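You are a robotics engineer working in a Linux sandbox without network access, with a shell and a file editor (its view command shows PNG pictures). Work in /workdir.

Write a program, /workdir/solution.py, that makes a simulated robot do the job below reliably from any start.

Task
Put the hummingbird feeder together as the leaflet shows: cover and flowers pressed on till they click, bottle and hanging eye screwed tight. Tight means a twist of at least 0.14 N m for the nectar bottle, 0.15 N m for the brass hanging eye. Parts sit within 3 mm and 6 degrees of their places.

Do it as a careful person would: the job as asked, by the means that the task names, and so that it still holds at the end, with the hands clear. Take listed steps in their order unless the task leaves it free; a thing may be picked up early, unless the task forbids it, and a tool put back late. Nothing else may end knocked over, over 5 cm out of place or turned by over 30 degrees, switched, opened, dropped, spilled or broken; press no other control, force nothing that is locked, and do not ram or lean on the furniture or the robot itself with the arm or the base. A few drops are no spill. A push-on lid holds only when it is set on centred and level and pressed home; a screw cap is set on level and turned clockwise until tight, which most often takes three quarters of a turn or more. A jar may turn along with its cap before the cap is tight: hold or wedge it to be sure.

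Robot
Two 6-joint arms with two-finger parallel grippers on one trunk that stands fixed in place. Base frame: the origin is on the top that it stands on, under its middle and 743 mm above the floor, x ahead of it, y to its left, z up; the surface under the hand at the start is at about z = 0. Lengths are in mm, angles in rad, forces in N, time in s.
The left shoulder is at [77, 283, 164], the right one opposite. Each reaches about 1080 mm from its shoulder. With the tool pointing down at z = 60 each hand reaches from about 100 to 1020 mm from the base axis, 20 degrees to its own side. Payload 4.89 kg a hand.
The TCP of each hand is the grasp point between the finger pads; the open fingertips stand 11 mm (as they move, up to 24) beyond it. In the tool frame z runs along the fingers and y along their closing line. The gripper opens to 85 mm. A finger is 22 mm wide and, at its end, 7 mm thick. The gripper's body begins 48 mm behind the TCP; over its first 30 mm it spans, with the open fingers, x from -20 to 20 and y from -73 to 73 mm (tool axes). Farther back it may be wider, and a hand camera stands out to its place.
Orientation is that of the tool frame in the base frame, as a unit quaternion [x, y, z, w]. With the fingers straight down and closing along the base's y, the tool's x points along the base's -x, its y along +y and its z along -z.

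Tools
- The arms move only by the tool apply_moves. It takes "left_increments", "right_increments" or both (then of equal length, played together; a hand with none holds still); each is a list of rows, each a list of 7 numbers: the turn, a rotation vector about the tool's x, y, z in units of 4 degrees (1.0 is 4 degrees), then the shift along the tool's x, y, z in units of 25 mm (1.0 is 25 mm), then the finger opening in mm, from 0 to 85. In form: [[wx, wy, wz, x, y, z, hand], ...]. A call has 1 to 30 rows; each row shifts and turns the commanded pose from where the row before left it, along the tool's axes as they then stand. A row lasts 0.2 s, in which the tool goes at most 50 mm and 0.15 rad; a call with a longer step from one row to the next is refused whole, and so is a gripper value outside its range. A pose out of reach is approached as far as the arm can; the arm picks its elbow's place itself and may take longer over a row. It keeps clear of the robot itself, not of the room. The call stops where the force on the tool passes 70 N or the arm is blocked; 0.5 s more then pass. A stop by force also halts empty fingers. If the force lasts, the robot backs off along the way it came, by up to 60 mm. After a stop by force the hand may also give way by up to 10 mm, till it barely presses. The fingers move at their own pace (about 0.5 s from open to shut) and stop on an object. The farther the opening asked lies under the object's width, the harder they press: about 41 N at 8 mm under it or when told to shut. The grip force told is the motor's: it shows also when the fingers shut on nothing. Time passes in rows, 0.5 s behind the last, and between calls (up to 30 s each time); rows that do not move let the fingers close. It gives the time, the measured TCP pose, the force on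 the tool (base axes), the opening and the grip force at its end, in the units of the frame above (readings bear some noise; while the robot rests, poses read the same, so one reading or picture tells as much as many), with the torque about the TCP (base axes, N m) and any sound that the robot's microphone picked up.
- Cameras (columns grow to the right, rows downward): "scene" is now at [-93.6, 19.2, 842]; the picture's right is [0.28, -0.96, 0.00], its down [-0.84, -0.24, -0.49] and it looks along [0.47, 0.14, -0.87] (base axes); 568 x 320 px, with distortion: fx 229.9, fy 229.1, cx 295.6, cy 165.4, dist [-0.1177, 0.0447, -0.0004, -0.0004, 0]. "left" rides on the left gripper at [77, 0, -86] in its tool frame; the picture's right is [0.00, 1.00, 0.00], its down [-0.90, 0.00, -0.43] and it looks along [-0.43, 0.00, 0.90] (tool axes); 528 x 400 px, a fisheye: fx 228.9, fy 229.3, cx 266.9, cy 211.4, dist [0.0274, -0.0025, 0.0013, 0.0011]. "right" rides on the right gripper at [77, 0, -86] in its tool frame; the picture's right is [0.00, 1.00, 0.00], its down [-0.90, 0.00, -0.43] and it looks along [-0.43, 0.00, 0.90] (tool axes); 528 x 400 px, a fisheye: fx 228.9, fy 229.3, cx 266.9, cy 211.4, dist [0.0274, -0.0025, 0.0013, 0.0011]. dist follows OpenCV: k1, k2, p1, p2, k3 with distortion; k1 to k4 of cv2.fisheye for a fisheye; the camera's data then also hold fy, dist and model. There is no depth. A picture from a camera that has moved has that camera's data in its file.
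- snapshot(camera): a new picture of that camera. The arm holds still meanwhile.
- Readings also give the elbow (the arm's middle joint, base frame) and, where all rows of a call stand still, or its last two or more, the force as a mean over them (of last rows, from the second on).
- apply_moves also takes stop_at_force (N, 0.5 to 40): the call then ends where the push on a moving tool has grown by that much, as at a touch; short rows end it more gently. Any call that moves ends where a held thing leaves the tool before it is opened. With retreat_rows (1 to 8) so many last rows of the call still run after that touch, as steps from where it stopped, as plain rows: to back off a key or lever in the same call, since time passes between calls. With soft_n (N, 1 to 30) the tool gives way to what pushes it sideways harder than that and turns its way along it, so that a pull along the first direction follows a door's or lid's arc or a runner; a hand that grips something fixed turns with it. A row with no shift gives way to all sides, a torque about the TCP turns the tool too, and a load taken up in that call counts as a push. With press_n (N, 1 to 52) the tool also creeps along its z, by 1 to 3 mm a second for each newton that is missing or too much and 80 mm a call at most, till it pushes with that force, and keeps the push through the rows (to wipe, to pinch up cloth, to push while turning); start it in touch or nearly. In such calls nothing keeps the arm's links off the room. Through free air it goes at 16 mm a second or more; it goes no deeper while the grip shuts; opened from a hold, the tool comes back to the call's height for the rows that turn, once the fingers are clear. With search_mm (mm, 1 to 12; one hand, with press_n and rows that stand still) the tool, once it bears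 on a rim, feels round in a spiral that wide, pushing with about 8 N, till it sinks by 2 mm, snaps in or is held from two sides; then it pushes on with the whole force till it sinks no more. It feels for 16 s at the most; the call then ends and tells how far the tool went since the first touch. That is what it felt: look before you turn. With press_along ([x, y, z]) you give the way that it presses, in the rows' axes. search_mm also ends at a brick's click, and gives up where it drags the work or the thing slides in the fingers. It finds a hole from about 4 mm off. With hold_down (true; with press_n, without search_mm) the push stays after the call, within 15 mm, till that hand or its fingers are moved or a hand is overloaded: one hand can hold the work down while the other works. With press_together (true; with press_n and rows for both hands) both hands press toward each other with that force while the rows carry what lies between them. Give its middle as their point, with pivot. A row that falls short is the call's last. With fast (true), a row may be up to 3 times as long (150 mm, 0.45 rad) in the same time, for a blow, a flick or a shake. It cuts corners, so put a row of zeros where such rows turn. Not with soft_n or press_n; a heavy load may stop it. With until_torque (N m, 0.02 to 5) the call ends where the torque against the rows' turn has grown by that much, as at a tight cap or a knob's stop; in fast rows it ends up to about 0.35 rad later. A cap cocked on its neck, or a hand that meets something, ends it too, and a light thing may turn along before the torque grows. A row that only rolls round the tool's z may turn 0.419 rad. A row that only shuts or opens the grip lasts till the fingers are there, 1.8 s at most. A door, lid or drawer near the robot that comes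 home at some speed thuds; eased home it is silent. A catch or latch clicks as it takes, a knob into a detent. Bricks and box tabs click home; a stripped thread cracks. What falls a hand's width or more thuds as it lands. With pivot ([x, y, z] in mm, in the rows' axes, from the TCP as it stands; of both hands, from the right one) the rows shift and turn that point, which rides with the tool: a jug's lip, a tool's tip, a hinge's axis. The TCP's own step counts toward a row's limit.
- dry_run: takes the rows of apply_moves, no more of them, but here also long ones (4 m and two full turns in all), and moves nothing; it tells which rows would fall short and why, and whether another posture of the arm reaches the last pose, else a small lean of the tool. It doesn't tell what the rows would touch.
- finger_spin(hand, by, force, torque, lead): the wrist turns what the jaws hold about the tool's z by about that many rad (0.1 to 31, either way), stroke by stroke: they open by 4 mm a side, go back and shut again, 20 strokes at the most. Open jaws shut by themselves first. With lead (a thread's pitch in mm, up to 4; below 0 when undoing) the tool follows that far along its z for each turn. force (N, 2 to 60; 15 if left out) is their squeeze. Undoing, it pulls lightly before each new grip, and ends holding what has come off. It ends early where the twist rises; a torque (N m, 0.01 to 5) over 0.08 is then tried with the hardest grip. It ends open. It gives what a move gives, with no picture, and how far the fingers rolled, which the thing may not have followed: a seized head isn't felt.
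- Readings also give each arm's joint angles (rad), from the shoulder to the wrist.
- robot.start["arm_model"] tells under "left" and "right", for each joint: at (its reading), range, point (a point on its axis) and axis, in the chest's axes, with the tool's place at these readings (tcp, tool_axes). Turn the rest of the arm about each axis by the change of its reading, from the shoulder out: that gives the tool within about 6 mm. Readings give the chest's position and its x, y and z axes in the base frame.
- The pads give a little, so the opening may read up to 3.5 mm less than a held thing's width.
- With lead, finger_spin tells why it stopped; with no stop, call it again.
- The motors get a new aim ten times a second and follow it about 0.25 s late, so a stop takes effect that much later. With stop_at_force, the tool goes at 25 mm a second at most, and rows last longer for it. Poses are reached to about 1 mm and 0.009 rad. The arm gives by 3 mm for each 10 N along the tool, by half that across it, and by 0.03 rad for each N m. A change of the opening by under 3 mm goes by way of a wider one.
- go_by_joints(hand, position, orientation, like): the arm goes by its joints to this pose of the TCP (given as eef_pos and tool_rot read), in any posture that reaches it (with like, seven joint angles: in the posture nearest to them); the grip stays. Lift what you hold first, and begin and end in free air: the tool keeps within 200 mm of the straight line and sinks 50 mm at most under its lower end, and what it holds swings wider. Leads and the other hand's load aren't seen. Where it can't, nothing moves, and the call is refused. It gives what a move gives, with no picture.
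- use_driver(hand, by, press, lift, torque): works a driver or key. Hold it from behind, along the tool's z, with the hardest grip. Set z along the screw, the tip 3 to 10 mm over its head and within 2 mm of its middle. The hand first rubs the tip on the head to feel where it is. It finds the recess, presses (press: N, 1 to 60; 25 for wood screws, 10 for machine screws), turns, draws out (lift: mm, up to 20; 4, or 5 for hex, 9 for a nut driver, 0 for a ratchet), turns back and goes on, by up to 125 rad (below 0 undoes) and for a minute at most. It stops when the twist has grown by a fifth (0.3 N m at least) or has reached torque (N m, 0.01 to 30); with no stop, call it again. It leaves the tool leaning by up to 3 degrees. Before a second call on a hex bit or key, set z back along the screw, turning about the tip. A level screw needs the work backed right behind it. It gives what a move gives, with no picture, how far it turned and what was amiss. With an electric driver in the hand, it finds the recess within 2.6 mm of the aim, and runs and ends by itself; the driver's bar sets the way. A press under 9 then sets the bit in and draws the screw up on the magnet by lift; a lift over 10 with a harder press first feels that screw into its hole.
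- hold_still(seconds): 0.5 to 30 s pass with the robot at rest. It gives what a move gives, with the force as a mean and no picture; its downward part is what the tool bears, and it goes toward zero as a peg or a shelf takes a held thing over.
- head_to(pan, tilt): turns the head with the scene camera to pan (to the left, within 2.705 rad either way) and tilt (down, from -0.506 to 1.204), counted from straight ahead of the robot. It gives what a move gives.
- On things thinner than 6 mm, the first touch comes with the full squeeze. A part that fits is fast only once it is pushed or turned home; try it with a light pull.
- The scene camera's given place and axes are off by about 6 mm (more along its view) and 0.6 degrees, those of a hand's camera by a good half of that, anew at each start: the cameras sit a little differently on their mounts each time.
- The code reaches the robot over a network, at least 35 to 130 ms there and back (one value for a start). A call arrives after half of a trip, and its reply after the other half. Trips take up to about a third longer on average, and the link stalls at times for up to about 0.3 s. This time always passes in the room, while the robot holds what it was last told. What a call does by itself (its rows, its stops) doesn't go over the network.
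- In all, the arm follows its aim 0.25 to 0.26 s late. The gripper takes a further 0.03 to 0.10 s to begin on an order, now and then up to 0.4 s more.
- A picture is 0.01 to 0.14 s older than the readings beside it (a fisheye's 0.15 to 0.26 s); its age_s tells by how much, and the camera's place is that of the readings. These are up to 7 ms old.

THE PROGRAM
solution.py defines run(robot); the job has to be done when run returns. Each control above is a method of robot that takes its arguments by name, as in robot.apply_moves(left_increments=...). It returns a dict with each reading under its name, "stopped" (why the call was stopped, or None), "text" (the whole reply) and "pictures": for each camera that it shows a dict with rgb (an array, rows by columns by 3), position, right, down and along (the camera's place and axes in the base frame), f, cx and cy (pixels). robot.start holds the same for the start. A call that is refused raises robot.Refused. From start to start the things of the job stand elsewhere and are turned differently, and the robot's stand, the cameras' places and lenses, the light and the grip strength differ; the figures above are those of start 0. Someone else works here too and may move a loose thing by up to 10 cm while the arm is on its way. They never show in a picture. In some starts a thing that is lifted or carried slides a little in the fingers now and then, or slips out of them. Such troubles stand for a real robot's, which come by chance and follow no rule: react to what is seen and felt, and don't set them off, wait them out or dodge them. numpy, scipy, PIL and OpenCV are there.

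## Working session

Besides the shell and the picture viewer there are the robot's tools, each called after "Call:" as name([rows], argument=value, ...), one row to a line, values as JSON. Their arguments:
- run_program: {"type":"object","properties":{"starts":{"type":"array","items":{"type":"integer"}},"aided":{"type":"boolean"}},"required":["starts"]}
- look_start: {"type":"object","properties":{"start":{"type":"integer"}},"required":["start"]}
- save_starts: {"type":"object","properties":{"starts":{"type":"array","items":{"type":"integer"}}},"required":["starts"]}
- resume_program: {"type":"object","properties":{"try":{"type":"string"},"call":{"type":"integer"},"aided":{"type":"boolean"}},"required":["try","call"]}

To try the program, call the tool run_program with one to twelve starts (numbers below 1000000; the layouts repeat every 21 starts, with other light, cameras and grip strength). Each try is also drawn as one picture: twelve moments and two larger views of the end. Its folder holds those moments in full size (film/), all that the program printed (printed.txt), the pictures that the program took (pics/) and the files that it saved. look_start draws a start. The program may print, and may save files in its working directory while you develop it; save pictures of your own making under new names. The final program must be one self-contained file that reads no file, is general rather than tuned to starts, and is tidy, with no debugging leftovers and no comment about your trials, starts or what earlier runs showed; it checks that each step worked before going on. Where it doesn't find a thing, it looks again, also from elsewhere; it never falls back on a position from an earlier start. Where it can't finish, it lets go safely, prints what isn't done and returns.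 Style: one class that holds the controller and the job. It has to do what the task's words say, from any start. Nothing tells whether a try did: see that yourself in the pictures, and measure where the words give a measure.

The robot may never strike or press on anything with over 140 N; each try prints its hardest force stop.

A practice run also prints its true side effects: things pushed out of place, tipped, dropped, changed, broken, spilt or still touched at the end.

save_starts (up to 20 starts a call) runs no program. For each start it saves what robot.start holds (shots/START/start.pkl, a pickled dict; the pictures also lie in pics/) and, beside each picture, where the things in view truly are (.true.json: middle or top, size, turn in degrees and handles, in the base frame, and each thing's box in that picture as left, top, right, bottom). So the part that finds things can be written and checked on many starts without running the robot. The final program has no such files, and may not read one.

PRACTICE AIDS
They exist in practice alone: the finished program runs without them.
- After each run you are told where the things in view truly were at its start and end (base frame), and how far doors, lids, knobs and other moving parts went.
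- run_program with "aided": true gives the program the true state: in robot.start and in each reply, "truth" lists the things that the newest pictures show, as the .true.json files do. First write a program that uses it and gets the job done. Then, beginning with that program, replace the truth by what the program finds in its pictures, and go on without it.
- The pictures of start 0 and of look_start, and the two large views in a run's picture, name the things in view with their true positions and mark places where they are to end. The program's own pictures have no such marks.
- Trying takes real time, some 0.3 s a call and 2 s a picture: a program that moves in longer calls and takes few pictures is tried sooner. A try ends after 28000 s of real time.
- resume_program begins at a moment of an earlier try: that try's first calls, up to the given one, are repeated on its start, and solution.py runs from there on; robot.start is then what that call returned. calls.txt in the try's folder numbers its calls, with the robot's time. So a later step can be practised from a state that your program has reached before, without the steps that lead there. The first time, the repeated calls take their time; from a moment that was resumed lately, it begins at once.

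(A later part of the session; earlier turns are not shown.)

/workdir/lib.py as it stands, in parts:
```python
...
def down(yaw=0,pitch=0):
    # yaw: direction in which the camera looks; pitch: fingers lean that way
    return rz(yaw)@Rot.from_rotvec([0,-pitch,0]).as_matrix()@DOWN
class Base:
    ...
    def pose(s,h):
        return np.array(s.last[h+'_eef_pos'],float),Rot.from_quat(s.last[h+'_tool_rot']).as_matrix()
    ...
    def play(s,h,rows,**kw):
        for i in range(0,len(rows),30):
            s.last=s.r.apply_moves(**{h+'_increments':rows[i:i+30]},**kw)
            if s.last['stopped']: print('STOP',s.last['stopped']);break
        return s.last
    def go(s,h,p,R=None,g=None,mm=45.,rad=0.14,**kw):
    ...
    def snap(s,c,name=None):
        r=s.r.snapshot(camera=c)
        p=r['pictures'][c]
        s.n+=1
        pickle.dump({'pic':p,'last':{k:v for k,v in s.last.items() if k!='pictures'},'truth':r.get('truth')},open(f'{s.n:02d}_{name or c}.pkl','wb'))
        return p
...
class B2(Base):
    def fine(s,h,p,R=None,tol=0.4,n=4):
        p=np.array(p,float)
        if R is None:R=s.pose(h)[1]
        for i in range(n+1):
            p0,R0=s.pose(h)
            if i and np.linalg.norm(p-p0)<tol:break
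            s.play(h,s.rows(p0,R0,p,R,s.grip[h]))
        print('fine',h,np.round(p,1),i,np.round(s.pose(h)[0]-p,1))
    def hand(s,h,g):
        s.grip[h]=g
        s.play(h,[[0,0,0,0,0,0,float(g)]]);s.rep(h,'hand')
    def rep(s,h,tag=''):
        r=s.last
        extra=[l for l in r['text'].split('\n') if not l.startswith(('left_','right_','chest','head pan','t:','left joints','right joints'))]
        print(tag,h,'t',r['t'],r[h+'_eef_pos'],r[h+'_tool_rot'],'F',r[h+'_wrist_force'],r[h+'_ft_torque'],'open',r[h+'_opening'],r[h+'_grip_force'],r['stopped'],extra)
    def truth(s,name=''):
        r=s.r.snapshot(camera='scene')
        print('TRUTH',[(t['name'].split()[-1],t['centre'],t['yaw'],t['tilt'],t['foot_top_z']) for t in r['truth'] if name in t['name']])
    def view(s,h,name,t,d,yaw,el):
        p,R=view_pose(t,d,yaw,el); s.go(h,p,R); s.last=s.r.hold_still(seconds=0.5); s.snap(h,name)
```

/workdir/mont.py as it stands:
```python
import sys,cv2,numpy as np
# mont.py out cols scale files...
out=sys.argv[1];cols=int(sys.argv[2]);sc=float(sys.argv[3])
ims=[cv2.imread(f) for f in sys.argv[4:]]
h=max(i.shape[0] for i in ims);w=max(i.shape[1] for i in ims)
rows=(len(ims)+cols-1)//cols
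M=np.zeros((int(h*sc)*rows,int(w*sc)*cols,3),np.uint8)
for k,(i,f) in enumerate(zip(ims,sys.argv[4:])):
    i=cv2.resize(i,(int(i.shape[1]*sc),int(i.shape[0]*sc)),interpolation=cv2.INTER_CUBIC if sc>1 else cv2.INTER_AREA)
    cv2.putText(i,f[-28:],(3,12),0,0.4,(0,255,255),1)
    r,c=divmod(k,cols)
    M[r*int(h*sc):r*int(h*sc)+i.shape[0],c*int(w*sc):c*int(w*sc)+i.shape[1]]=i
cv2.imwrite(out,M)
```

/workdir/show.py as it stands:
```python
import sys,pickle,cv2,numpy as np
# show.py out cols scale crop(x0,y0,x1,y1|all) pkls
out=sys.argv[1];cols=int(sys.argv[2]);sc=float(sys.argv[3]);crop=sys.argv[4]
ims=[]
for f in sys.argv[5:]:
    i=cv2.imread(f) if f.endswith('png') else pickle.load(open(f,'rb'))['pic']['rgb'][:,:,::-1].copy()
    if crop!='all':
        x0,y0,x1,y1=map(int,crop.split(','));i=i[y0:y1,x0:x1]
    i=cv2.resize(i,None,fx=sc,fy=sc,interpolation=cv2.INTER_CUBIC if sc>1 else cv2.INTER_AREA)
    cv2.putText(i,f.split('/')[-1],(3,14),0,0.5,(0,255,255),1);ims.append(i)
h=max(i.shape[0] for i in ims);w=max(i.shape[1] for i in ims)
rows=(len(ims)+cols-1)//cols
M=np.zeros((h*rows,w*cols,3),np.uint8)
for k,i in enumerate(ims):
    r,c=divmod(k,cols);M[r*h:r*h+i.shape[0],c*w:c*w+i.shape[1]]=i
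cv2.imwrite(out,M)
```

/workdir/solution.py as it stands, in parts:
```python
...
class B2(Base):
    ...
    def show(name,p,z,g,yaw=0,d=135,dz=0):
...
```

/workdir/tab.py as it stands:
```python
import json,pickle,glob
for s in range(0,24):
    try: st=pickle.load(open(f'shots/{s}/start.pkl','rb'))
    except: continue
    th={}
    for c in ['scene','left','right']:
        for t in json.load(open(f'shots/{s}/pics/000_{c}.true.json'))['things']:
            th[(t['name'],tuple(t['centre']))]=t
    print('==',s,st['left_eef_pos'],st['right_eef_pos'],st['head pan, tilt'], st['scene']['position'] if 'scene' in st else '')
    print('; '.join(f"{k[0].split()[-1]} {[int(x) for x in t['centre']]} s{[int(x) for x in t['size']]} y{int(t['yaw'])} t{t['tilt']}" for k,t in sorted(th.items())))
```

```bash
cd /workdir; d=$(ls -d runs/*_start* | tail -1); cat $d/printed.txt | cut -c1-200 | grep -v "^go"; python3 show.py v/a.png 4 1.3 114,60,414,340 $(ls $d/*.pkl | grep -v none)
```

```text
fine left [296. 287.  73.] 4 [ 0.1 -0.2  0.2]
fine left [296. 287.  28.] 4 [ 0.1  0.4 -0.1]
hand left t 20.4 [297.6, 287.0, 33.5] [0.001, 1.0, 0.0, 0.003] F [1.5, -0.3, 13.1] [-0.28, 0.2, -0.16] open 39.0 40.8 None []
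weight left t 25.2 [378.3, 132.1, 250.9] [0.145, 0.989, -0.001, -0.001] F [0.9, -0.2, -0.9] [-0.01, 0.0, 0.03] open 39.0 40.6 None []
STOP stopped in row 4 (left hand): the force on the tool passed its limit at 70 N (the readings are from after the stop); the commanded pose is now the measured one
fine left [296. 287.  34.] 4 [-0.7 -1.1 -0.2]
hand left t 40.3 [296.2, 286.4, 33.5] [-0.001, 1.0, 0.0, 0.0] F [0.1, 0.8, 0.1] [-0.02, 0.02, -0.03] open 70.6 0.1 None ['stops so far: 1, the hardest at 70 N']
fine left [276. 480.  86.] 4 [-0.9  0.  -0.5]
fine left [276. 480.  41.] 4 [-0.1 -0.5 12.9]
hand left t 53.0 [275.9, 479.8, 54.0] [-0.001, 1.0, -0.001, 0.002] F [-0.4, -0.4, 0.7] [0.07, 0.01, 0.0] open 25.7 40.7 None ['stops so far: 1, the hardest at 70 N']
weight left t 58.6 [381.3, 127.6, 250.2] [0.151, 0.989, -0.001, -0.002] F [0.9, -0.9, -0.8] [0.02, -0.01, -0.04] open 25.7 41.1 None ['stops so far: 1, the hardest at 70 N']
fine left [276. 480.  47.] 4 [ 2.9 -2.4  6.3]
hand left t 73.8 [278.6, 477.5, 52.4] [0.001, 1.0, -0.003, -0.001] F [0.1, -0.1, 0.7] [-0.02, 0.0, 0.0] open 60.1 0.0 None ['stops so far: 1, the hardest at 70 N']
fine left [452. 306.  87.] 4 [0.4 0.2 0.7]
fine left [452. 306.  42.] 4 [-0.1  0.1 -0.4]
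hand left t 88.3 [451.9, 306.1, 41.7] [0.778, 0.628, 0.001, -0.002] F [-0.7, 0.3, 0.9] [0.0, 0.05, -0.01] open 6.1 40.0 None ['stops so far: 1, the hardest at 70 N']
weight left t 94.4 [379.6, 129.0, 253.0] [0.15, 0.989, -0.001, 0.003] F [0.0, -0.4, -0.7] [0.03, 0.0, -0.01] open 6.1 39.9 None ['stops so far: 1, the hardest at 70 N']
fine left [452. 306.  48.] 4 [-1.2  0.5 -0.3]
hand left t 110.0 [453.0, 305.8, 41.9] [0.777, 0.629, -0.002, -0.004] F [0.0, -0.2, -0.6] [-0.01, 0.0, 0.0] open 39.9 0.1 None ['stops so far: 1, the hardest at 70 N']
fine left [166.  84.  68.] 4 [-0.5  0.1 -1.8]
fine left [166.  84.  23.] 4 [-0.3 -0.7  0.5]
STOP stopped in row 1 (left hand): the force on the tool passed its limit at 70 N (the readings are from after the stop); the commanded pose is now the measured one
hand left t 126.1 [165.7, 83.6, 23.9] [0.565, 0.825, 0.001, -0.001] F [-0.3, -0.5, 0.1] [0.01, -0.02, 0.0] open 27.3 41.3 stopped in row 1 (left hand): the force on the tool passed its limit at 70 N (
weight left t 131.2 [379.8, 132.4, 250.8] [0.151, 0.988, -0.001, 0.002] F [-0.2, -0.3, 0.2] [-0.01, 0.02, 0.02] open 27.3 40.5 None ['stops so far: 2, the hardest at 70 N']
STOP stopped in row 3 (right hand): the force on the tool passed its limit at 101 N (the readings are from after the stop) (hand on the other arm); the commanded pose is now the measured one
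STOP stopped in row 3 (right hand): the force on the tool passed its limit at 85 N (the readings are from after the stop) (hand on the other arm); the commanded pose is now the measured one
STOP stopped in row 3 (left hand): the force on the tool passed its limit at 94 N (the readings are from after the stop) (hand on the other arm); the commanded pose is now the measured one
STOP stopped in row 3 (left hand): the force on the tool passed its limit at 108 N (the readings are from after the stop) (hand on the other arm); the commanded pose is now the measured one
STOP stopped in row 3 (right hand): the force on the tool passed its limit at 81 N (the readings are from after the stop) (hand on the other arm); the commanded pose is now the measured one
STOP stopped in row 3 (right hand): the force on the tool passed its limit at 99 N (the readings are from after the stop) (hand on the other arm); the commanded pose is now the measured one
fine left [166.  84.  29.] 4 [113.3  10.7 129.7]
STOP stopped in row 3 (right hand): the force on the tool passed its limit at 76 N (the readings are from after the stop) (hand on the other arm); the commanded pose is now the measured one
hand left t 146.6 [270.0, 89.7, 146.1] [0.345, 0.922, -0.163, -0.067] F [11.9, 1.2, 1.6] [-0.08, 0.08, 0.38] open 54.1 0.0 None ['stops so far: 9, the hardest at 108 N']
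STOP stopped in row 3 (right hand): the force on the tool passed its limit at 84 N (the readings are from after the stop) (hand on the other arm); the commanded pose is now the measured one
```

View /workdir/v/a.png

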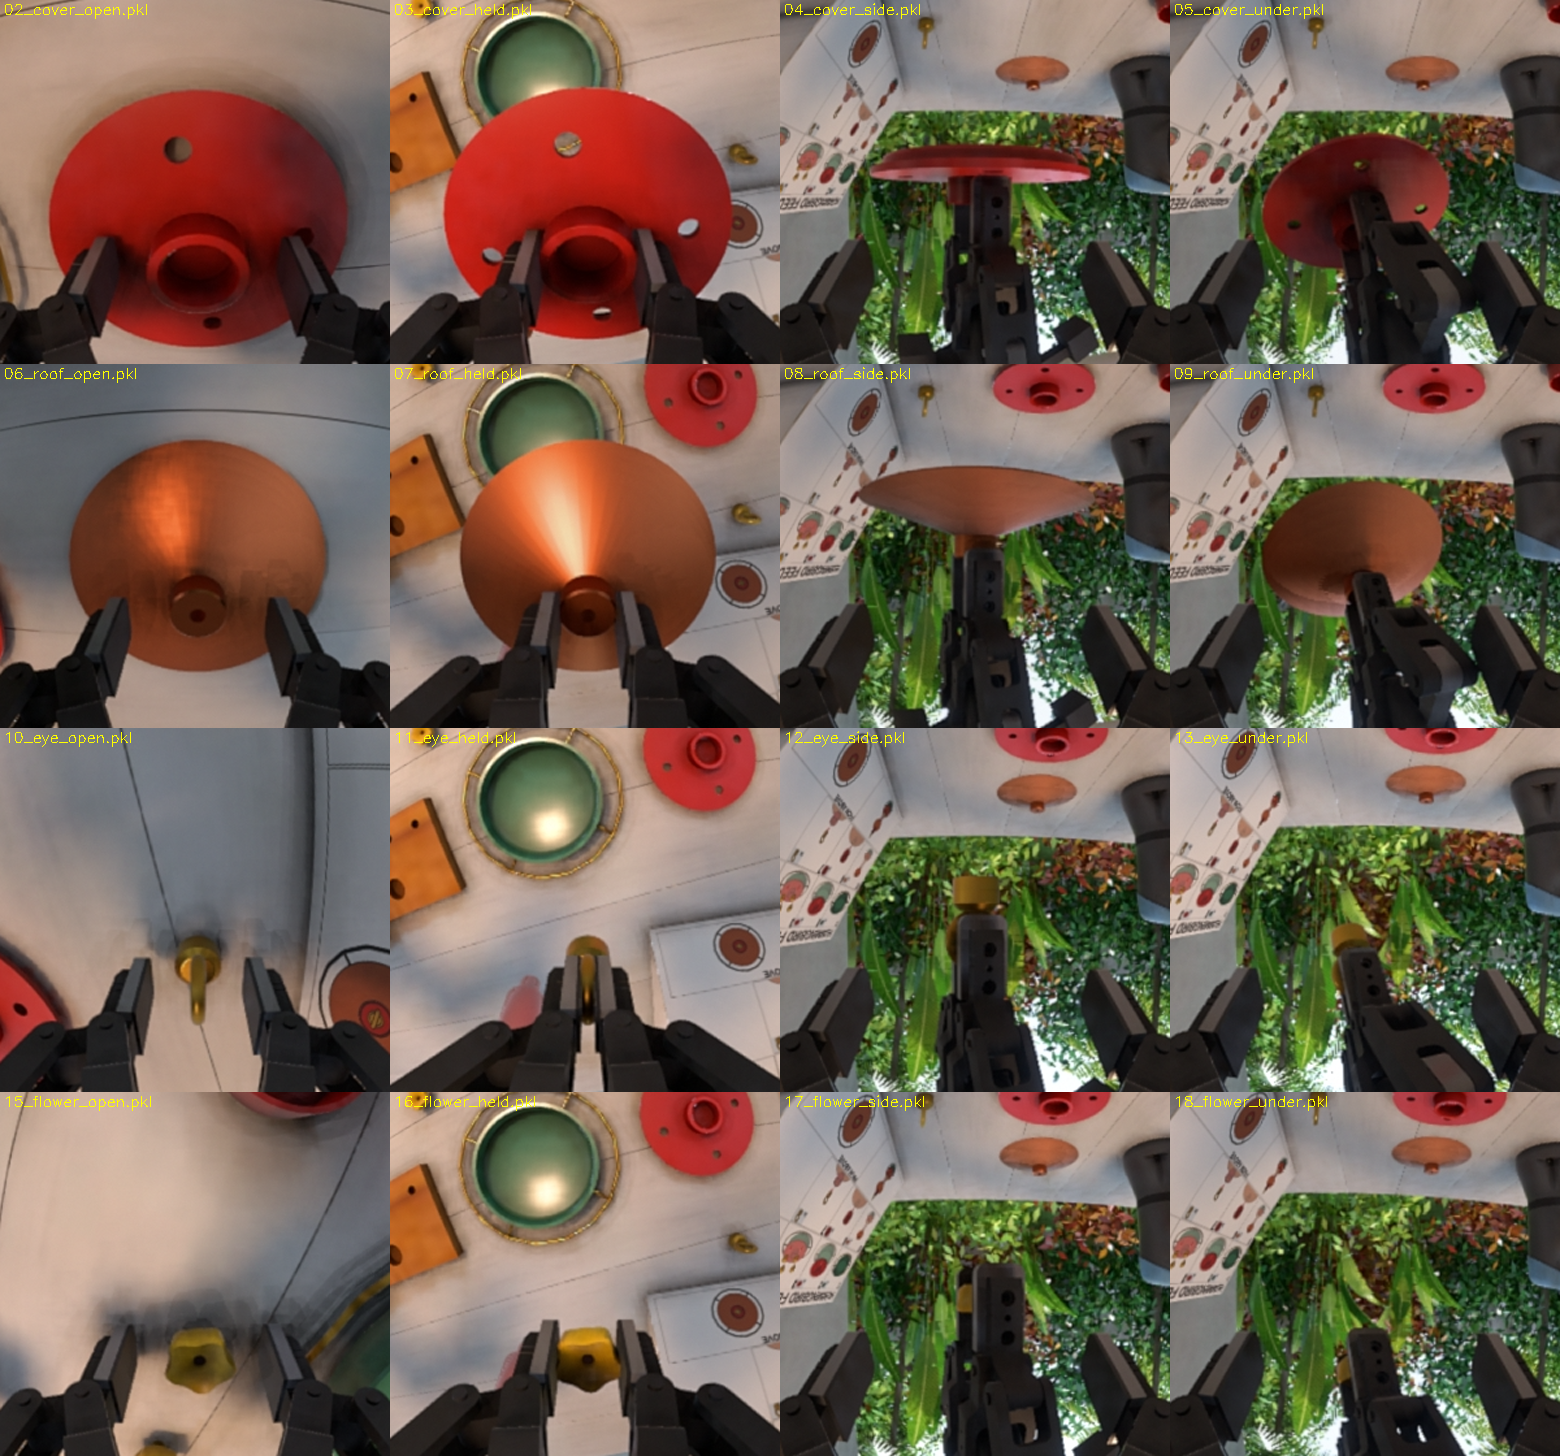

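```bash
cd /workdir
cat > e5.py <<'E'
def run(robot):
    b=B2(robot);h='left'
    b.go('left',[400,351,316],down(0,0))
    b.go(h,[296,287,150],down(0),g=70); b.fine(h,[296,287,60]); b.fine(h,[296,287,36]); b.hand(h,0)
    b.go(h,[296,287,100]); b.go(h,[300,100,100],down(0)); b.fine(h,[300,100,72],down(0))
    b.snap(h,'above')
    for i in range(6):
        b.play(h,[[0,0,0,0,0,0.2,0]]*4,stop_at_force=[3,6,10,10,10,10][i]); b.rep(h,'touch')
        if 'click' in b.last['text']:break
    b.truth('cover')
    b.play(h,[[0,0,0,0,0,0,0]]*10,press_n=40); b.rep(h,'press');print(b.last.keys())
    b.truth('cover')
    b.hand(h,70); b.go(h,[300,100,200]);b.truth()
    b.view(h,'top',[300,100,30],150,0,0)
    b.view(h,'side',[300,100,30],190,-1.0,1.1)
E
cat lib.py e5.py > solution.py
```

```text
(no output)
```

Call:
run_program(starts=[0], aided=true)

```text
start 0: the program ran to its end; ended at 41 s after 38 calls; force stops 0; side effects: none; picture: runs/008_start0/film.png
truly, at the start (base frame, mm): nectar dish middle [300.0, 100.0, 15.0], turned -178.0 degrees; copper rain roof middle [276.0, 480.0, 18.0], turned -10.0 degrees; ant moat cup middle [151.0, 200.0, 14.0], turned -59.0 degrees; feeder cover middle [296.0, 287.0, 14.0], turned -81.0 degrees; feeding flower middle [166.0, 84.0, 10.0], turned 171.0 degrees; feeding flower middle [379.0, -200.0, 10.0], turned -152.0 degrees; feeding flower middle [211.0, -217.0, 10.0], turned 135.0 degrees; feeding flower middle [172.0, 0.0, 10.0], turned 2.0 degrees; nectar bottle middle [524.0, -2.0, 96.0], turned 149.0 degrees; brass hanging eye middle [452.0, 306.0, 23.0], turned 78.0 degrees; leaflet middle [613.0, 370.0, 133.0], turned -98.0 degrees; drying block middle [305.0, -115.0, 10.0], turned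 -90.0 degrees
truly, at the end (base frame, mm): nectar dish middle [299.0, 102.0, 15.0], turned -177.0 degrees; copper rain roof middle [276.0, 480.0, 18.0], turned -10.0 degrees; ant moat cup middle [151.0, 200.0, 14.0], turned -59.0 degrees; feeder cover middle [300.0, 102.0, 37.0], turned -80.0 degrees; feeding flower middle [166.0, 84.0, 10.0], turned 171.0 degrees; feeding flower middle [379.0, -200.0, 10.0], turned -152.0 degrees; feeding flower middle [211.0, -217.0, 10.0], turned 135.0 degrees; feeding flower middle [172.0, 0.0, 10.0], turned 2.0 degrees; nectar bottle middle [524.0, -2.0, 96.0], turned 149.0 degrees; brass hanging eye middle [452.0, 306.0, 23.0], turned 78.0 degrees; drying block middle [305.0, -115.0, 10.0], turned -90.0 degrees; leaflet middle [613.0, 370.0, 133.0], turned -98.0 degrees
ol changed by as much as was asked; the commanded pose now lies on the row's line, as far along as the tool got
touch left t 27.9 [299.6, 102.2, 59.3] [0.0, 1.0, 0.0, 0.002] F [-0.1, 0.8, -0.2] [0.04, 0.02, 0.0] open 39.1 40.7 stopped in row 2 (left hand): the force on the tool changed by as much as was asked; the commanded pose now lies on the row's line, as far along as the tool got ["stopped in row 2 (left hand): the force on the tool changed by as much as was asked; the commanded pose now lies on the row's line, as far along as the tool got"]
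TRUTH [('cover', [299.0, 102.0, 37.0], -80.0, 0, [23.0, 50.0])]
press left t 30.7 [300.3, 101.7, 56.6] [0.002, 1.0, 0.0, 0.001] F [-5.9, 9.4, 40.1] [0.12, 0.21, -0.27] open 39.1 40.7 None []
dict_keys(['stopped', 'text', 't', 'left_eef_pos', 'left_tool_rot', 'left_wrist_force', 'left_mean force', 'left_ft_torque', 'left_opening', 'left_grip_force', 'left_joint angles', 'left_elbow', 'right_eef_pos', 'right_tool_rot', 'right_wrist_force', 'right_mean force', 'right_ft_torque', 'right_opening', 'right_grip_force', 'right_joint angles', 'right_elbow', "left joints allow a turn about the tool's z of", 'chest position', 'chest axes', 'head pan, tilt', 'truth', 'pictures'])
TRUTH [('cover', [299.0, 102.0, 37.0], -80.0, 0, [23.0, 50.0])]
hand left t 32.7 [300.3, 101.5, 56.6] [0.002, 1.0, 0.0, 0.001] F [-0.6, -0.8, -0.8] [-0.01, 0.01, 0.01] open 70.6 0.0 None []
go left [300. 100. 200.] err [  0.3  -2.2 -12.8] [-0.     0.002  0.008] F [0.3, -0.4, -0.1] [-0.06, -0.03, 0.01] open 70.6 0.1 t 34.1
TRUTH [('dish', [299.0, 102.0, 15.0], -177.0, 0, [0.0, 30.0]), ('roof', [276.0, 480.0, 18.0], -10.0, 0, [0.0, 35.0]), ('cup', [151.0, 200.0, 14.0], -59.0, 0, [0.0, 28.0]), ('cover', [300.0, 102.0, 37.0], -80.0, 0, [23.0, 50.0]), ('flower', [166.0, 84.0, 10.0], 171.0, 0, [0.0, 21.0]), ('flower', [379.0, -200.0, 10.0], -152.0, 0, [0.0, 21.0]), ('flower', [211.0, -217.0, 10.0], 135.0, 0, [0.0, 21.0]), ('flower', [172.0, 0.0, 10.0], 2.0, 0, [0.0, 21.0]), ('bottle', [524.0, -2.0, 96.0], 149.0, 0, [0.0, 192.0]), ('eye', [452.0, 306.0, 23.0], 78.0, 0, [0.0, 45.0]), ('block', [305.0, -115.0, 10.0], -90.0, 0, [0.0, 20.0]), ('leaflet', [613.0, 370.0, 133.0], -98.0, 0, [0.0, 265.0])]
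go left [332.5 100.   69.2] err [ 0.   2.5 -2.4] [-0.0009  0.0047 -0.0039] F [0.8, 0.2, -0.9] [-0.05, 0.07, 0.02] open 70.6 0.0 t 35.7
go left [269.8 147.   94.9] err [ 9.2 -8.3 -3.5] [0.0915 0.1643 0.1514] F [-0.4, 0.2, 0.6] [0.0, 0.01, 0.0] open 70.6 0.0 t 39.5
```

```bash
cd /workdir; d=$(ls -d runs/*_start* | tail -1); cat $d/printed.txt | cut -c1-400 | grep -v "^go" | head -12; tail -3 $d/calls.txt; python3 show.py v/a.png 3 1.5 114,60,414,340 $(ls $d/*.pkl | grep -v none)
```

```text
fine left [296. 287.  60.] 4 [-0.6 -0.2 -0.3]
fine left [296. 287.  36.] 4 [-0.7 -0.2  0.4]
hand left t 15.0 [295.9, 287.0, 36.5] [0.0, 1.0, 0.001, 0.0] F [-1.8, 1.2, 6.3] [-0.24, -0.01, -0.06] open 39.1 40.5 None []
fine left [300. 100.  72.] 4 [0.4 0.  0. ]
STOP stopped in row 4 (left hand): the force on the tool changed by as much as was asked; the commanded pose now lies on the row's line, as far along as the tool got
touch left t 22.8 [299.6, 101.7, 59.3] [0.0, 1.0, 0.001, 0.002] F [-0.6, 1.1, -0.7] [0.04, 0.02, -0.03] open 39.1 40.3 stopped in row 4 (left hand): the force on the tool changed by as much as was asked; the commanded pose now lies on the row's line, as far along as the tool got ['heard: snap', "stopped in row 4 (left hand): the force on the tool changed by as much as was asked; the commanded pose
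STOP stopped in row 2 (left hand): the force on the tool changed by as much as was asked; the commanded pose now lies on the row's line, as far along as the tool got
touch left t 23.8 [299.6, 101.7, 59.3] [0.0, 1.0, 0.001, 0.002] F [-0.3, 0.5, 1.3] [-0.08, 0.01, -0.01] open 39.1 40.6 stopped in row 2 (left hand): the force on the tool changed by as much as was asked; the commanded pose now lies on the row's line, as far along as the tool got ["stopped in row 2 (left hand): the force on the tool changed by as much as was asked; the commanded pose now lies on th
STOP stopped in row 2 (left hand): the force on the tool changed by as much as was asked; the commanded pose now lies on the row's line, as far along as the tool got
touch left t 24.9 [299.5, 101.8, 59.3] [0.0, 1.0, 0.0, 0.002] F [-0.6, 0.9, 1.6] [0.02, 0.03, 0.01] open 39.1 40.7 stopped in row 2 (left hand): the force on the tool changed by as much as was asked; the commanded pose now lies on the row's line, as far along as the tool got ["stopped in row 2 (left hand): the force on the tool changed by as much as was asked; the commanded pose now lies on the ro
STOP stopped in row 2 (left hand): the force on the tool changed by as much as was asked; the commanded pose now lies on the row's line, as far along as the tool got
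touch left t 25.9 [299.8, 102.0, 59.3] [0.0, 1.0, 0.0, 0.002] F [0.7, 0.6, 0.9] [0.01, -0.07, -0.05] open 39.1 41.0 stopped in row 2 (left hand): the force on the tool changed by as much as was asked; the commanded pose now lies on the row's line, as far along as the tool got ["stopped in row 2 (left hand): the force on the tool changed by as much as was asked; the commanded pose now lies on the r
36 39.5 s apply_moves
37 40.6 s hold_still
38 40.7 s snapshot
```

View /workdir/v/a.png

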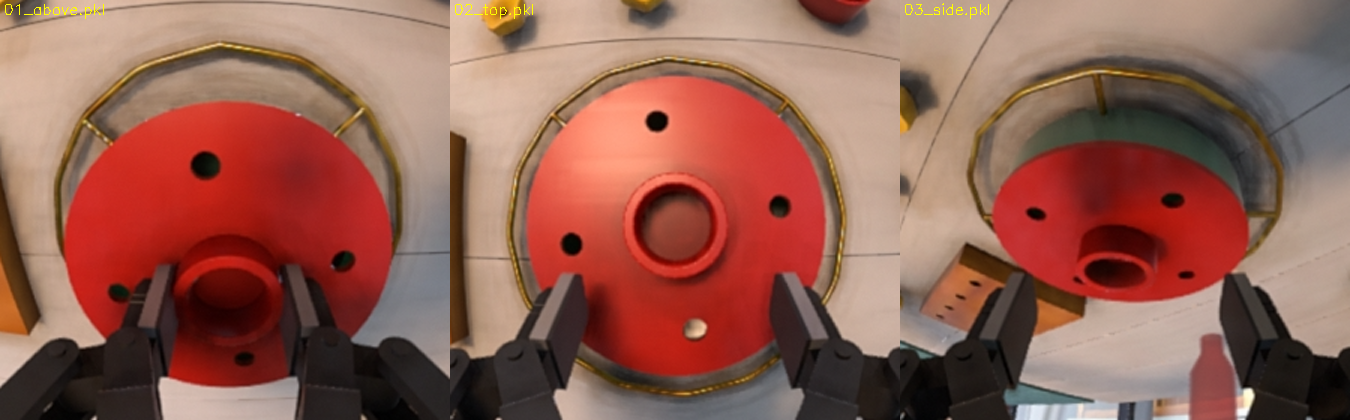

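```bash
cd /workdir; cat > e6.py <<'E'
def run(robot):
    b=B2(robot);h='right'
    T=robot.start['truth']
    fl=[t for t in T if 'flower' in t['name'] and t['tilt']>5]
    print(fl)
    if any(t['tilt']>170 for t in fl):
        c=[98,-183,10]
        b.go(h,[300,-200,330],down(0)); b.go(h,[280,-100,250],down(2.0))
        b.view(h,'ud',c,190,2.5,0.9)
        b.go(h,[200,-150,150])
        b.view(h,'ud',c,190,2.5,0.0)
        b.go(h,[300,-100,330],down(1.0)); b.go('left',[420,400,400],down(0))
        b.go(h,[330,200,300],down(1.0))
        b.view(h,'cup',[317,315,28],125,1.0,0.0)
        b.view(h,'cup',[317,315,20],150,1.0,0.6)
        b.go(h,[330,200,300],down(1.0)); b.go(h,[400,-100,330],down(1.0))
        b.go('left',[380,250,400],down(0))
        b.view(h,'hand',[370,250,470],330,1.57,1.57)
        b.go('left',[380,250,400],down(1.57));b.snap(h,'hand')
    else:
        for t in fl:
            c=t['centre']
            b.go(h,[c[0]+30,c[1],250],down(0))
            b.view(h,'fl',c,135,0,0)
            b.view(h,'fl',c,150,0,0.6)
            b.view(h,'fl',c,150,1.2,0.8)
            b.view(h,'fl',c,150,-1.2,0.8)
            b.go(h,b.pose(h)[0]+[0,0,200])
E
cat lib.py e6.py > solution.py
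```

```text
(no output)
```

Call:
run_program(starts=[4,7], aided=true)

```text
start 4: the program ran to its end; ended at 39 s after 26 calls; force stops 0; side effects: none; picture: runs/009_start4/film.png
truly, at the start (base frame, mm): nectar dish middle [238.0, 35.0, 15.0], turned -87.0 degrees; copper rain roof middle [211.0, 450.0, 18.0], turned 171.0 degrees; ant moat cup middle [317.0, 315.0, 14.0], turned -141.0 degrees; feeder cover middle [159.0, 260.0, 14.0], turned -102.0 degrees; feeding flower middle [124.0, -293.0, 10.0], turned -153.0 degrees; feeding flower middle [98.0, -183.0, 10.0], turned -146.0 degrees; feeding flower middle [95.0, -50.0, 10.0], turned -170.0 degrees; feeding flower middle [78.0, -208.0, 10.0], turned -102.0 degrees; nectar bottle middle [410.0, -139.0, 96.0], turned -172.0 degrees; brass hanging eye middle [310.0, 205.0, 23.0], turned -93.0 degrees; leaflet middle [504.0, 352.0, 133.0], turned -86.0 degrees
truly, at the end (base frame, mm): nectar dish middle [238.0, 35.0, 15.0], turned -87.0 degrees; copper rain roof middle [211.0, 450.0, 18.0], turned 171.0 degrees; ant moat cup middle [317.0, 315.0, 14.0], turned -141.0 degrees; feeder cover middle [159.0, 260.0, 14.0], turned -102.0 degrees; feeding flower middle [124.0, -293.0, 10.0], turned -153.0 degrees; feeding flower middle [98.0, -183.0, 10.0], turned -146.0 degrees; feeding flower middle [95.0, -50.0, 10.0], turned -170.0 degrees; feeding flower middle [78.0, -208.0, 10.0], turned -102.0 degrees; nectar bottle middle [410.0, -139.0, 96.0], turned -172.0 degrees; brass hanging eye middle [310.0, 205.0, 23.0], turned -93.0 degrees; leaflet middle [504.0, 352.0, 133.0], turned -86.0 degrees
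[{'name': 'feeding flower', 'centre': [98.0, -183.0, 10.0], 'size': [28.0, 27.0, 21.0], 'yaw': -146.0, 'tilt': 180, 'foot_top_z': [0.0, 21.0]}]
go right [ 300. -200.  330.] err [-1.9 -1.4  0.1] [-0.002 -0.002  0.   ] F [-0.7, 0.8, 0.7] [-0.01, 0.0, -0.01] open 84.9 0.1 t 2.0
go right [ 280. -100.  250.] err [1.4 2.1 0.3] [ 0.0044 -0.0005  0.0028] F [-0.6, 0.0, 0.1] [-0.02, -0.01, -0.01] open 84.9 0.1 t 5.7
go right [ 131.5 -208.1   84.7] err [25.6 18.4 29.8] [-0.0606 -0.0482 -0.0895] F [-0.2, 0.6, 0.7] [0.0, -0.01, -0.03] open 84.9 0.0 t 7.5
go right [ 200. -150.  150.] err [-1.1  0.7 -0.4] [-0.0027  0.0028  0.0034] F [0.8, 0.2, -0.1] [0.04, 0.02, 0.0] open 84.9 0.0 t 9.8
go right [  72.  -163.6   89.2] err [ 0.4 -1.9 -0.1] [ 0.0007 -0.0054  0.0041] F [0.4, 0.6, -0.9] [-0.01, 0.02, 0.01] open 84.9 0.0 t 11.6
go right [ 300. -100.  330.] err [-0.8  0.   0. ] [-0.0018 -0.001  -0.0011] F [-0.6, -0.4, -0.1] [0.01, 0.0, 0.01] open 84.9 0.1 t 15.9
go left [420. 400. 400.] err [-0.4  0.7  0.4] [-0.006 -0.004  0.   ] F [-0.9, -0.4, 0.8] [0.02, 0.01, 0.0] open 85.2 0.1 t 17.9
go right [330. 200. 300.] err [ 2.5 -0.4  0.7] [-0.0018 -0.001  -0.0074] F [0.7, -0.4, -0.6] [0.0, -0.02, 0.01] open 84.9 0.0 t 20.7
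go right [334.5 342.3  42.2] err [ -3.2 -70.8 127.2] [ 0.181  -0.1196  0.0028] F [-0.1, 0.8, 0.1] [0.0, 0.02, -0.02] open 84.9 0.0 t 22.1
go right [319.5 318.9  70.7] err [ 0.5  2.8 -0.1] [-0.0056  0.0014 -0.0002] F [-0.9, 0.4, 0.0] [0.0, 0.01, -0.01] open 84.9 0.0 t 25.3
go right [330. 200. 300.] err [-1.5 -2.5 -1.6] [ 0.0099 -0.0014  0.0016] F [0.2, -0.5, -0.8] [0.0, 0.04, -0.01] open 84.9 0.1 t 28.4
go right [ 400. -100.  330.] err [-0.8  0.1  0.9] [-0.0027  0.0008 -0.0074] F [-0.4, 0.9, -0.4] [0.03, -0.01, 0.01] open 84.9 0.0 t 30.6
go left [380. 250. 400.] err [-0.2 -0.4 -1. ] [ 0.006 -0.002  0.   ] F [0.4, -0.3, 0.6] [0.01, 0.02, -0.01] open 85.2 0.1 t 32.0
go right [369.8  30.8 502.6] err [ 0.1 -0.5  2. ] [-0.     -0.003   0.0056] F [0.5, -0.9, -0.3] [0.04, -0.01, 0.02] open 84.9 0.0 t 34.6
go left [380. 250. 400.] err [ 1.1 -0.7  0. ] [0.     0.0028 0.0008] F [-0.1, -1.2, 0.4] [0.02, -0.01, 0.03] open 85.2 0.0 t 38.8

start 7: the program ran to its end; ended at 38 s after 28 calls; force stops 0; side effects: none; picture: runs/009_start7/film.png
truly, at the start (base frame, mm): nectar dish middle [306.0, 135.0, 15.0], turned -90.0 degrees; copper rain roof middle [287.0, 653.0, 18.0], turned -161.0 degrees; ant moat cup middle [109.0, 294.0, 14.0], turned 174.0 degrees; feeder cover middle [327.0, 356.0, 14.0], turned -4.0 degrees; feeding flower middle [287.0, -183.0, 10.0], turned 178.0 degrees; feeding flower middle [389.0, -67.0, 12.0], turned 56.0 degrees; feeding flower middle [380.0, -156.0, 9.0], turned 31.0 degrees; feeding flower middle [425.0, 9.0, 10.0], turned -106.0 degrees; nectar bottle middle [186.0, -37.0, 96.0], turned -21.0 degrees; brass hanging eye middle [351.0, 499.0, 23.0], turned 60.0 degrees; leaflet middle [564.0, 377.0, 133.0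], turned -77.0 degrees; drying block middle [305.0, -65.0, 10.0], turned -90.0 degrees
truly, at the end (base frame, mm): nectar dish middle [306.0, 135.0, 15.0], turned -90.0 degrees; copper rain roof middle [287.0, 653.0, 18.0], turned -161.0 degrees; ant moat cup middle [109.0, 294.0, 14.0], turned 174.0 degrees; feeder cover middle [327.0, 356.0, 14.0], turned -4.0 degrees; feeding flower middle [287.0, -183.0, 10.0], turned 178.0 degrees; feeding flower middle [389.0, -67.0, 12.0], turned 56.0 degrees; feeding flower middle [380.0, -156.0, 9.0], turned 31.0 degrees; feeding flower middle [425.0, 9.0, 10.0], turned -106.0 degrees; nectar bottle middle [186.0, -37.0, 96.0], turned -21.0 degrees; brass hanging eye middle [351.0, 499.0, 23.0], turned 60.0 degrees; leaflet middle [564.0, 377.0, 133.0], turned -77.0 degrees; drying block middle [305.0, -65.0, 10.0], turned -90.0 degrees
[{'name': 'feeding flower', 'centre': [389.0, -67.0, 12.0], 'size': [28.0, 27.0, 21.0], 'yaw': 56.0, 'tilt': 86, 'foot_top_z': [-2.0, 27.0]}, {'name': 'feeding flower', 'centre': [380.0, -156.0, 9.0], 'size': [28.0, 27.0, 21.0], 'yaw': 31.0, 'tilt': 51, 'foot_top_z': [-12.0, 31.0]}]
go right [419. -67. 250.] err [ 1.2  0.3 -0.1] [ 0.    -0.002 -0.002] F [-0.1, 0.6, -0.2] [0.02, -0.02, 0.01] open 85.2 0.0 t 1.8
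go right [421.5 -67.   36.2] err [-0.9 -2.8  3.4] [0.0009 0.0047 0.0039] F [0.4, 1.1, 0.0] [0.0, 0.02, 0.0] open 85.2 0.0 t 3.4
go right [393.7 -67.   62.7] err [-0.3  2.4 -3.6] [-0.002  -0.0012 -0.0002] F [-0.4, 0.1, -0.6] [-0.02, 0.02, 0.01] open 85.2 0.1 t 6.4
go right [387.  -72.1  62.6] err [-0.  -0.5  0.6] [ 0.003  -0.0035  0.0004] F [0.3, -0.1, -0.1] [-0.02, 0.01, 0.0] open 85.2 0.0 t 10.1
go right [387.  -61.9  62.6] err [-0.9  0.9  0.4] [-0.0043  0.0022  0.0002] F [-0.2, -0.3, -0.1] [0.01, 0.0, -0.02] open 85.2 0.0 t 15.6
go right [386.  -61.1 263. ] err [ 1.5 -2.2  0.3] [ 0.0011  0.0016 -0.0002] F [0.2, 0.9, -0.8] [-0.02, 0.03, -0.03] open 85.2 0.0 t 18.6
go right [ 410. -156.  250.] err [-2.6  2.9 -2.5] [ 0.006  0.    -0.004] F [-0.6, 0.1, 1.4] [0.0, -0.01, -0.03] open 85.2 0.1 t 21.0
go right [ 412.5 -156.    33.2] err [ 0.1 -0.9 -1.9] [-0.0078  0.0066  0.0018] F [0.5, 0.1, -1.3] [0.04, 0.06, 0.01] open 85.2 0.1 t 22.6
go right [ 384.7 -156.    59.7] err [ 2.4 -0.1  3.3] [ 0.0075 -0.0012  0.0066] F [-0.5, 0.9, 0.4] [0.0, -0.02, -0.02] open 85.2 0.1 t 25.6
go right [ 378.  -161.1   59.6] err [-0.7 -2.3  0.9] [-0.0048 -0.006  -0.0017] F [-0.9, -0.4, 0.5] [-0.04, 0.03, 0.0] open 85.2 0.0 t 29.3
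go right [ 378.  -150.9   59.6] err [ 0.1  1.3 -1.5] [ 0.0055 -0.0022 -0.0018] F [-0.4, -0.2, 0.5] [-0.01, -0.02, 0.0] open 85.2 0.0 t 34.8
go right [ 378.3 -149.7  258.2] err [ 0.7 -2.3 -0.1] [ 0.0041 -0.0004  0.002 ] F [-0.1, 0.4, -0.2] [0.01, 0.03, -0.04] open 85.2 0.0 t 37.8
```

```bash
cd /workdir; ls -d runs/*|tail -2; python3 show.py v/a.png 4 3.5 212,156,322,266 runs/*_start7/*.pkl runs/*_start4/0[1-4]*.pkl;  python3 show.py v/b.png 2 1.5 all runs/*_start4/0[5-6]*.pkl
```

```text
runs/009_start4
runs/009_start7
```

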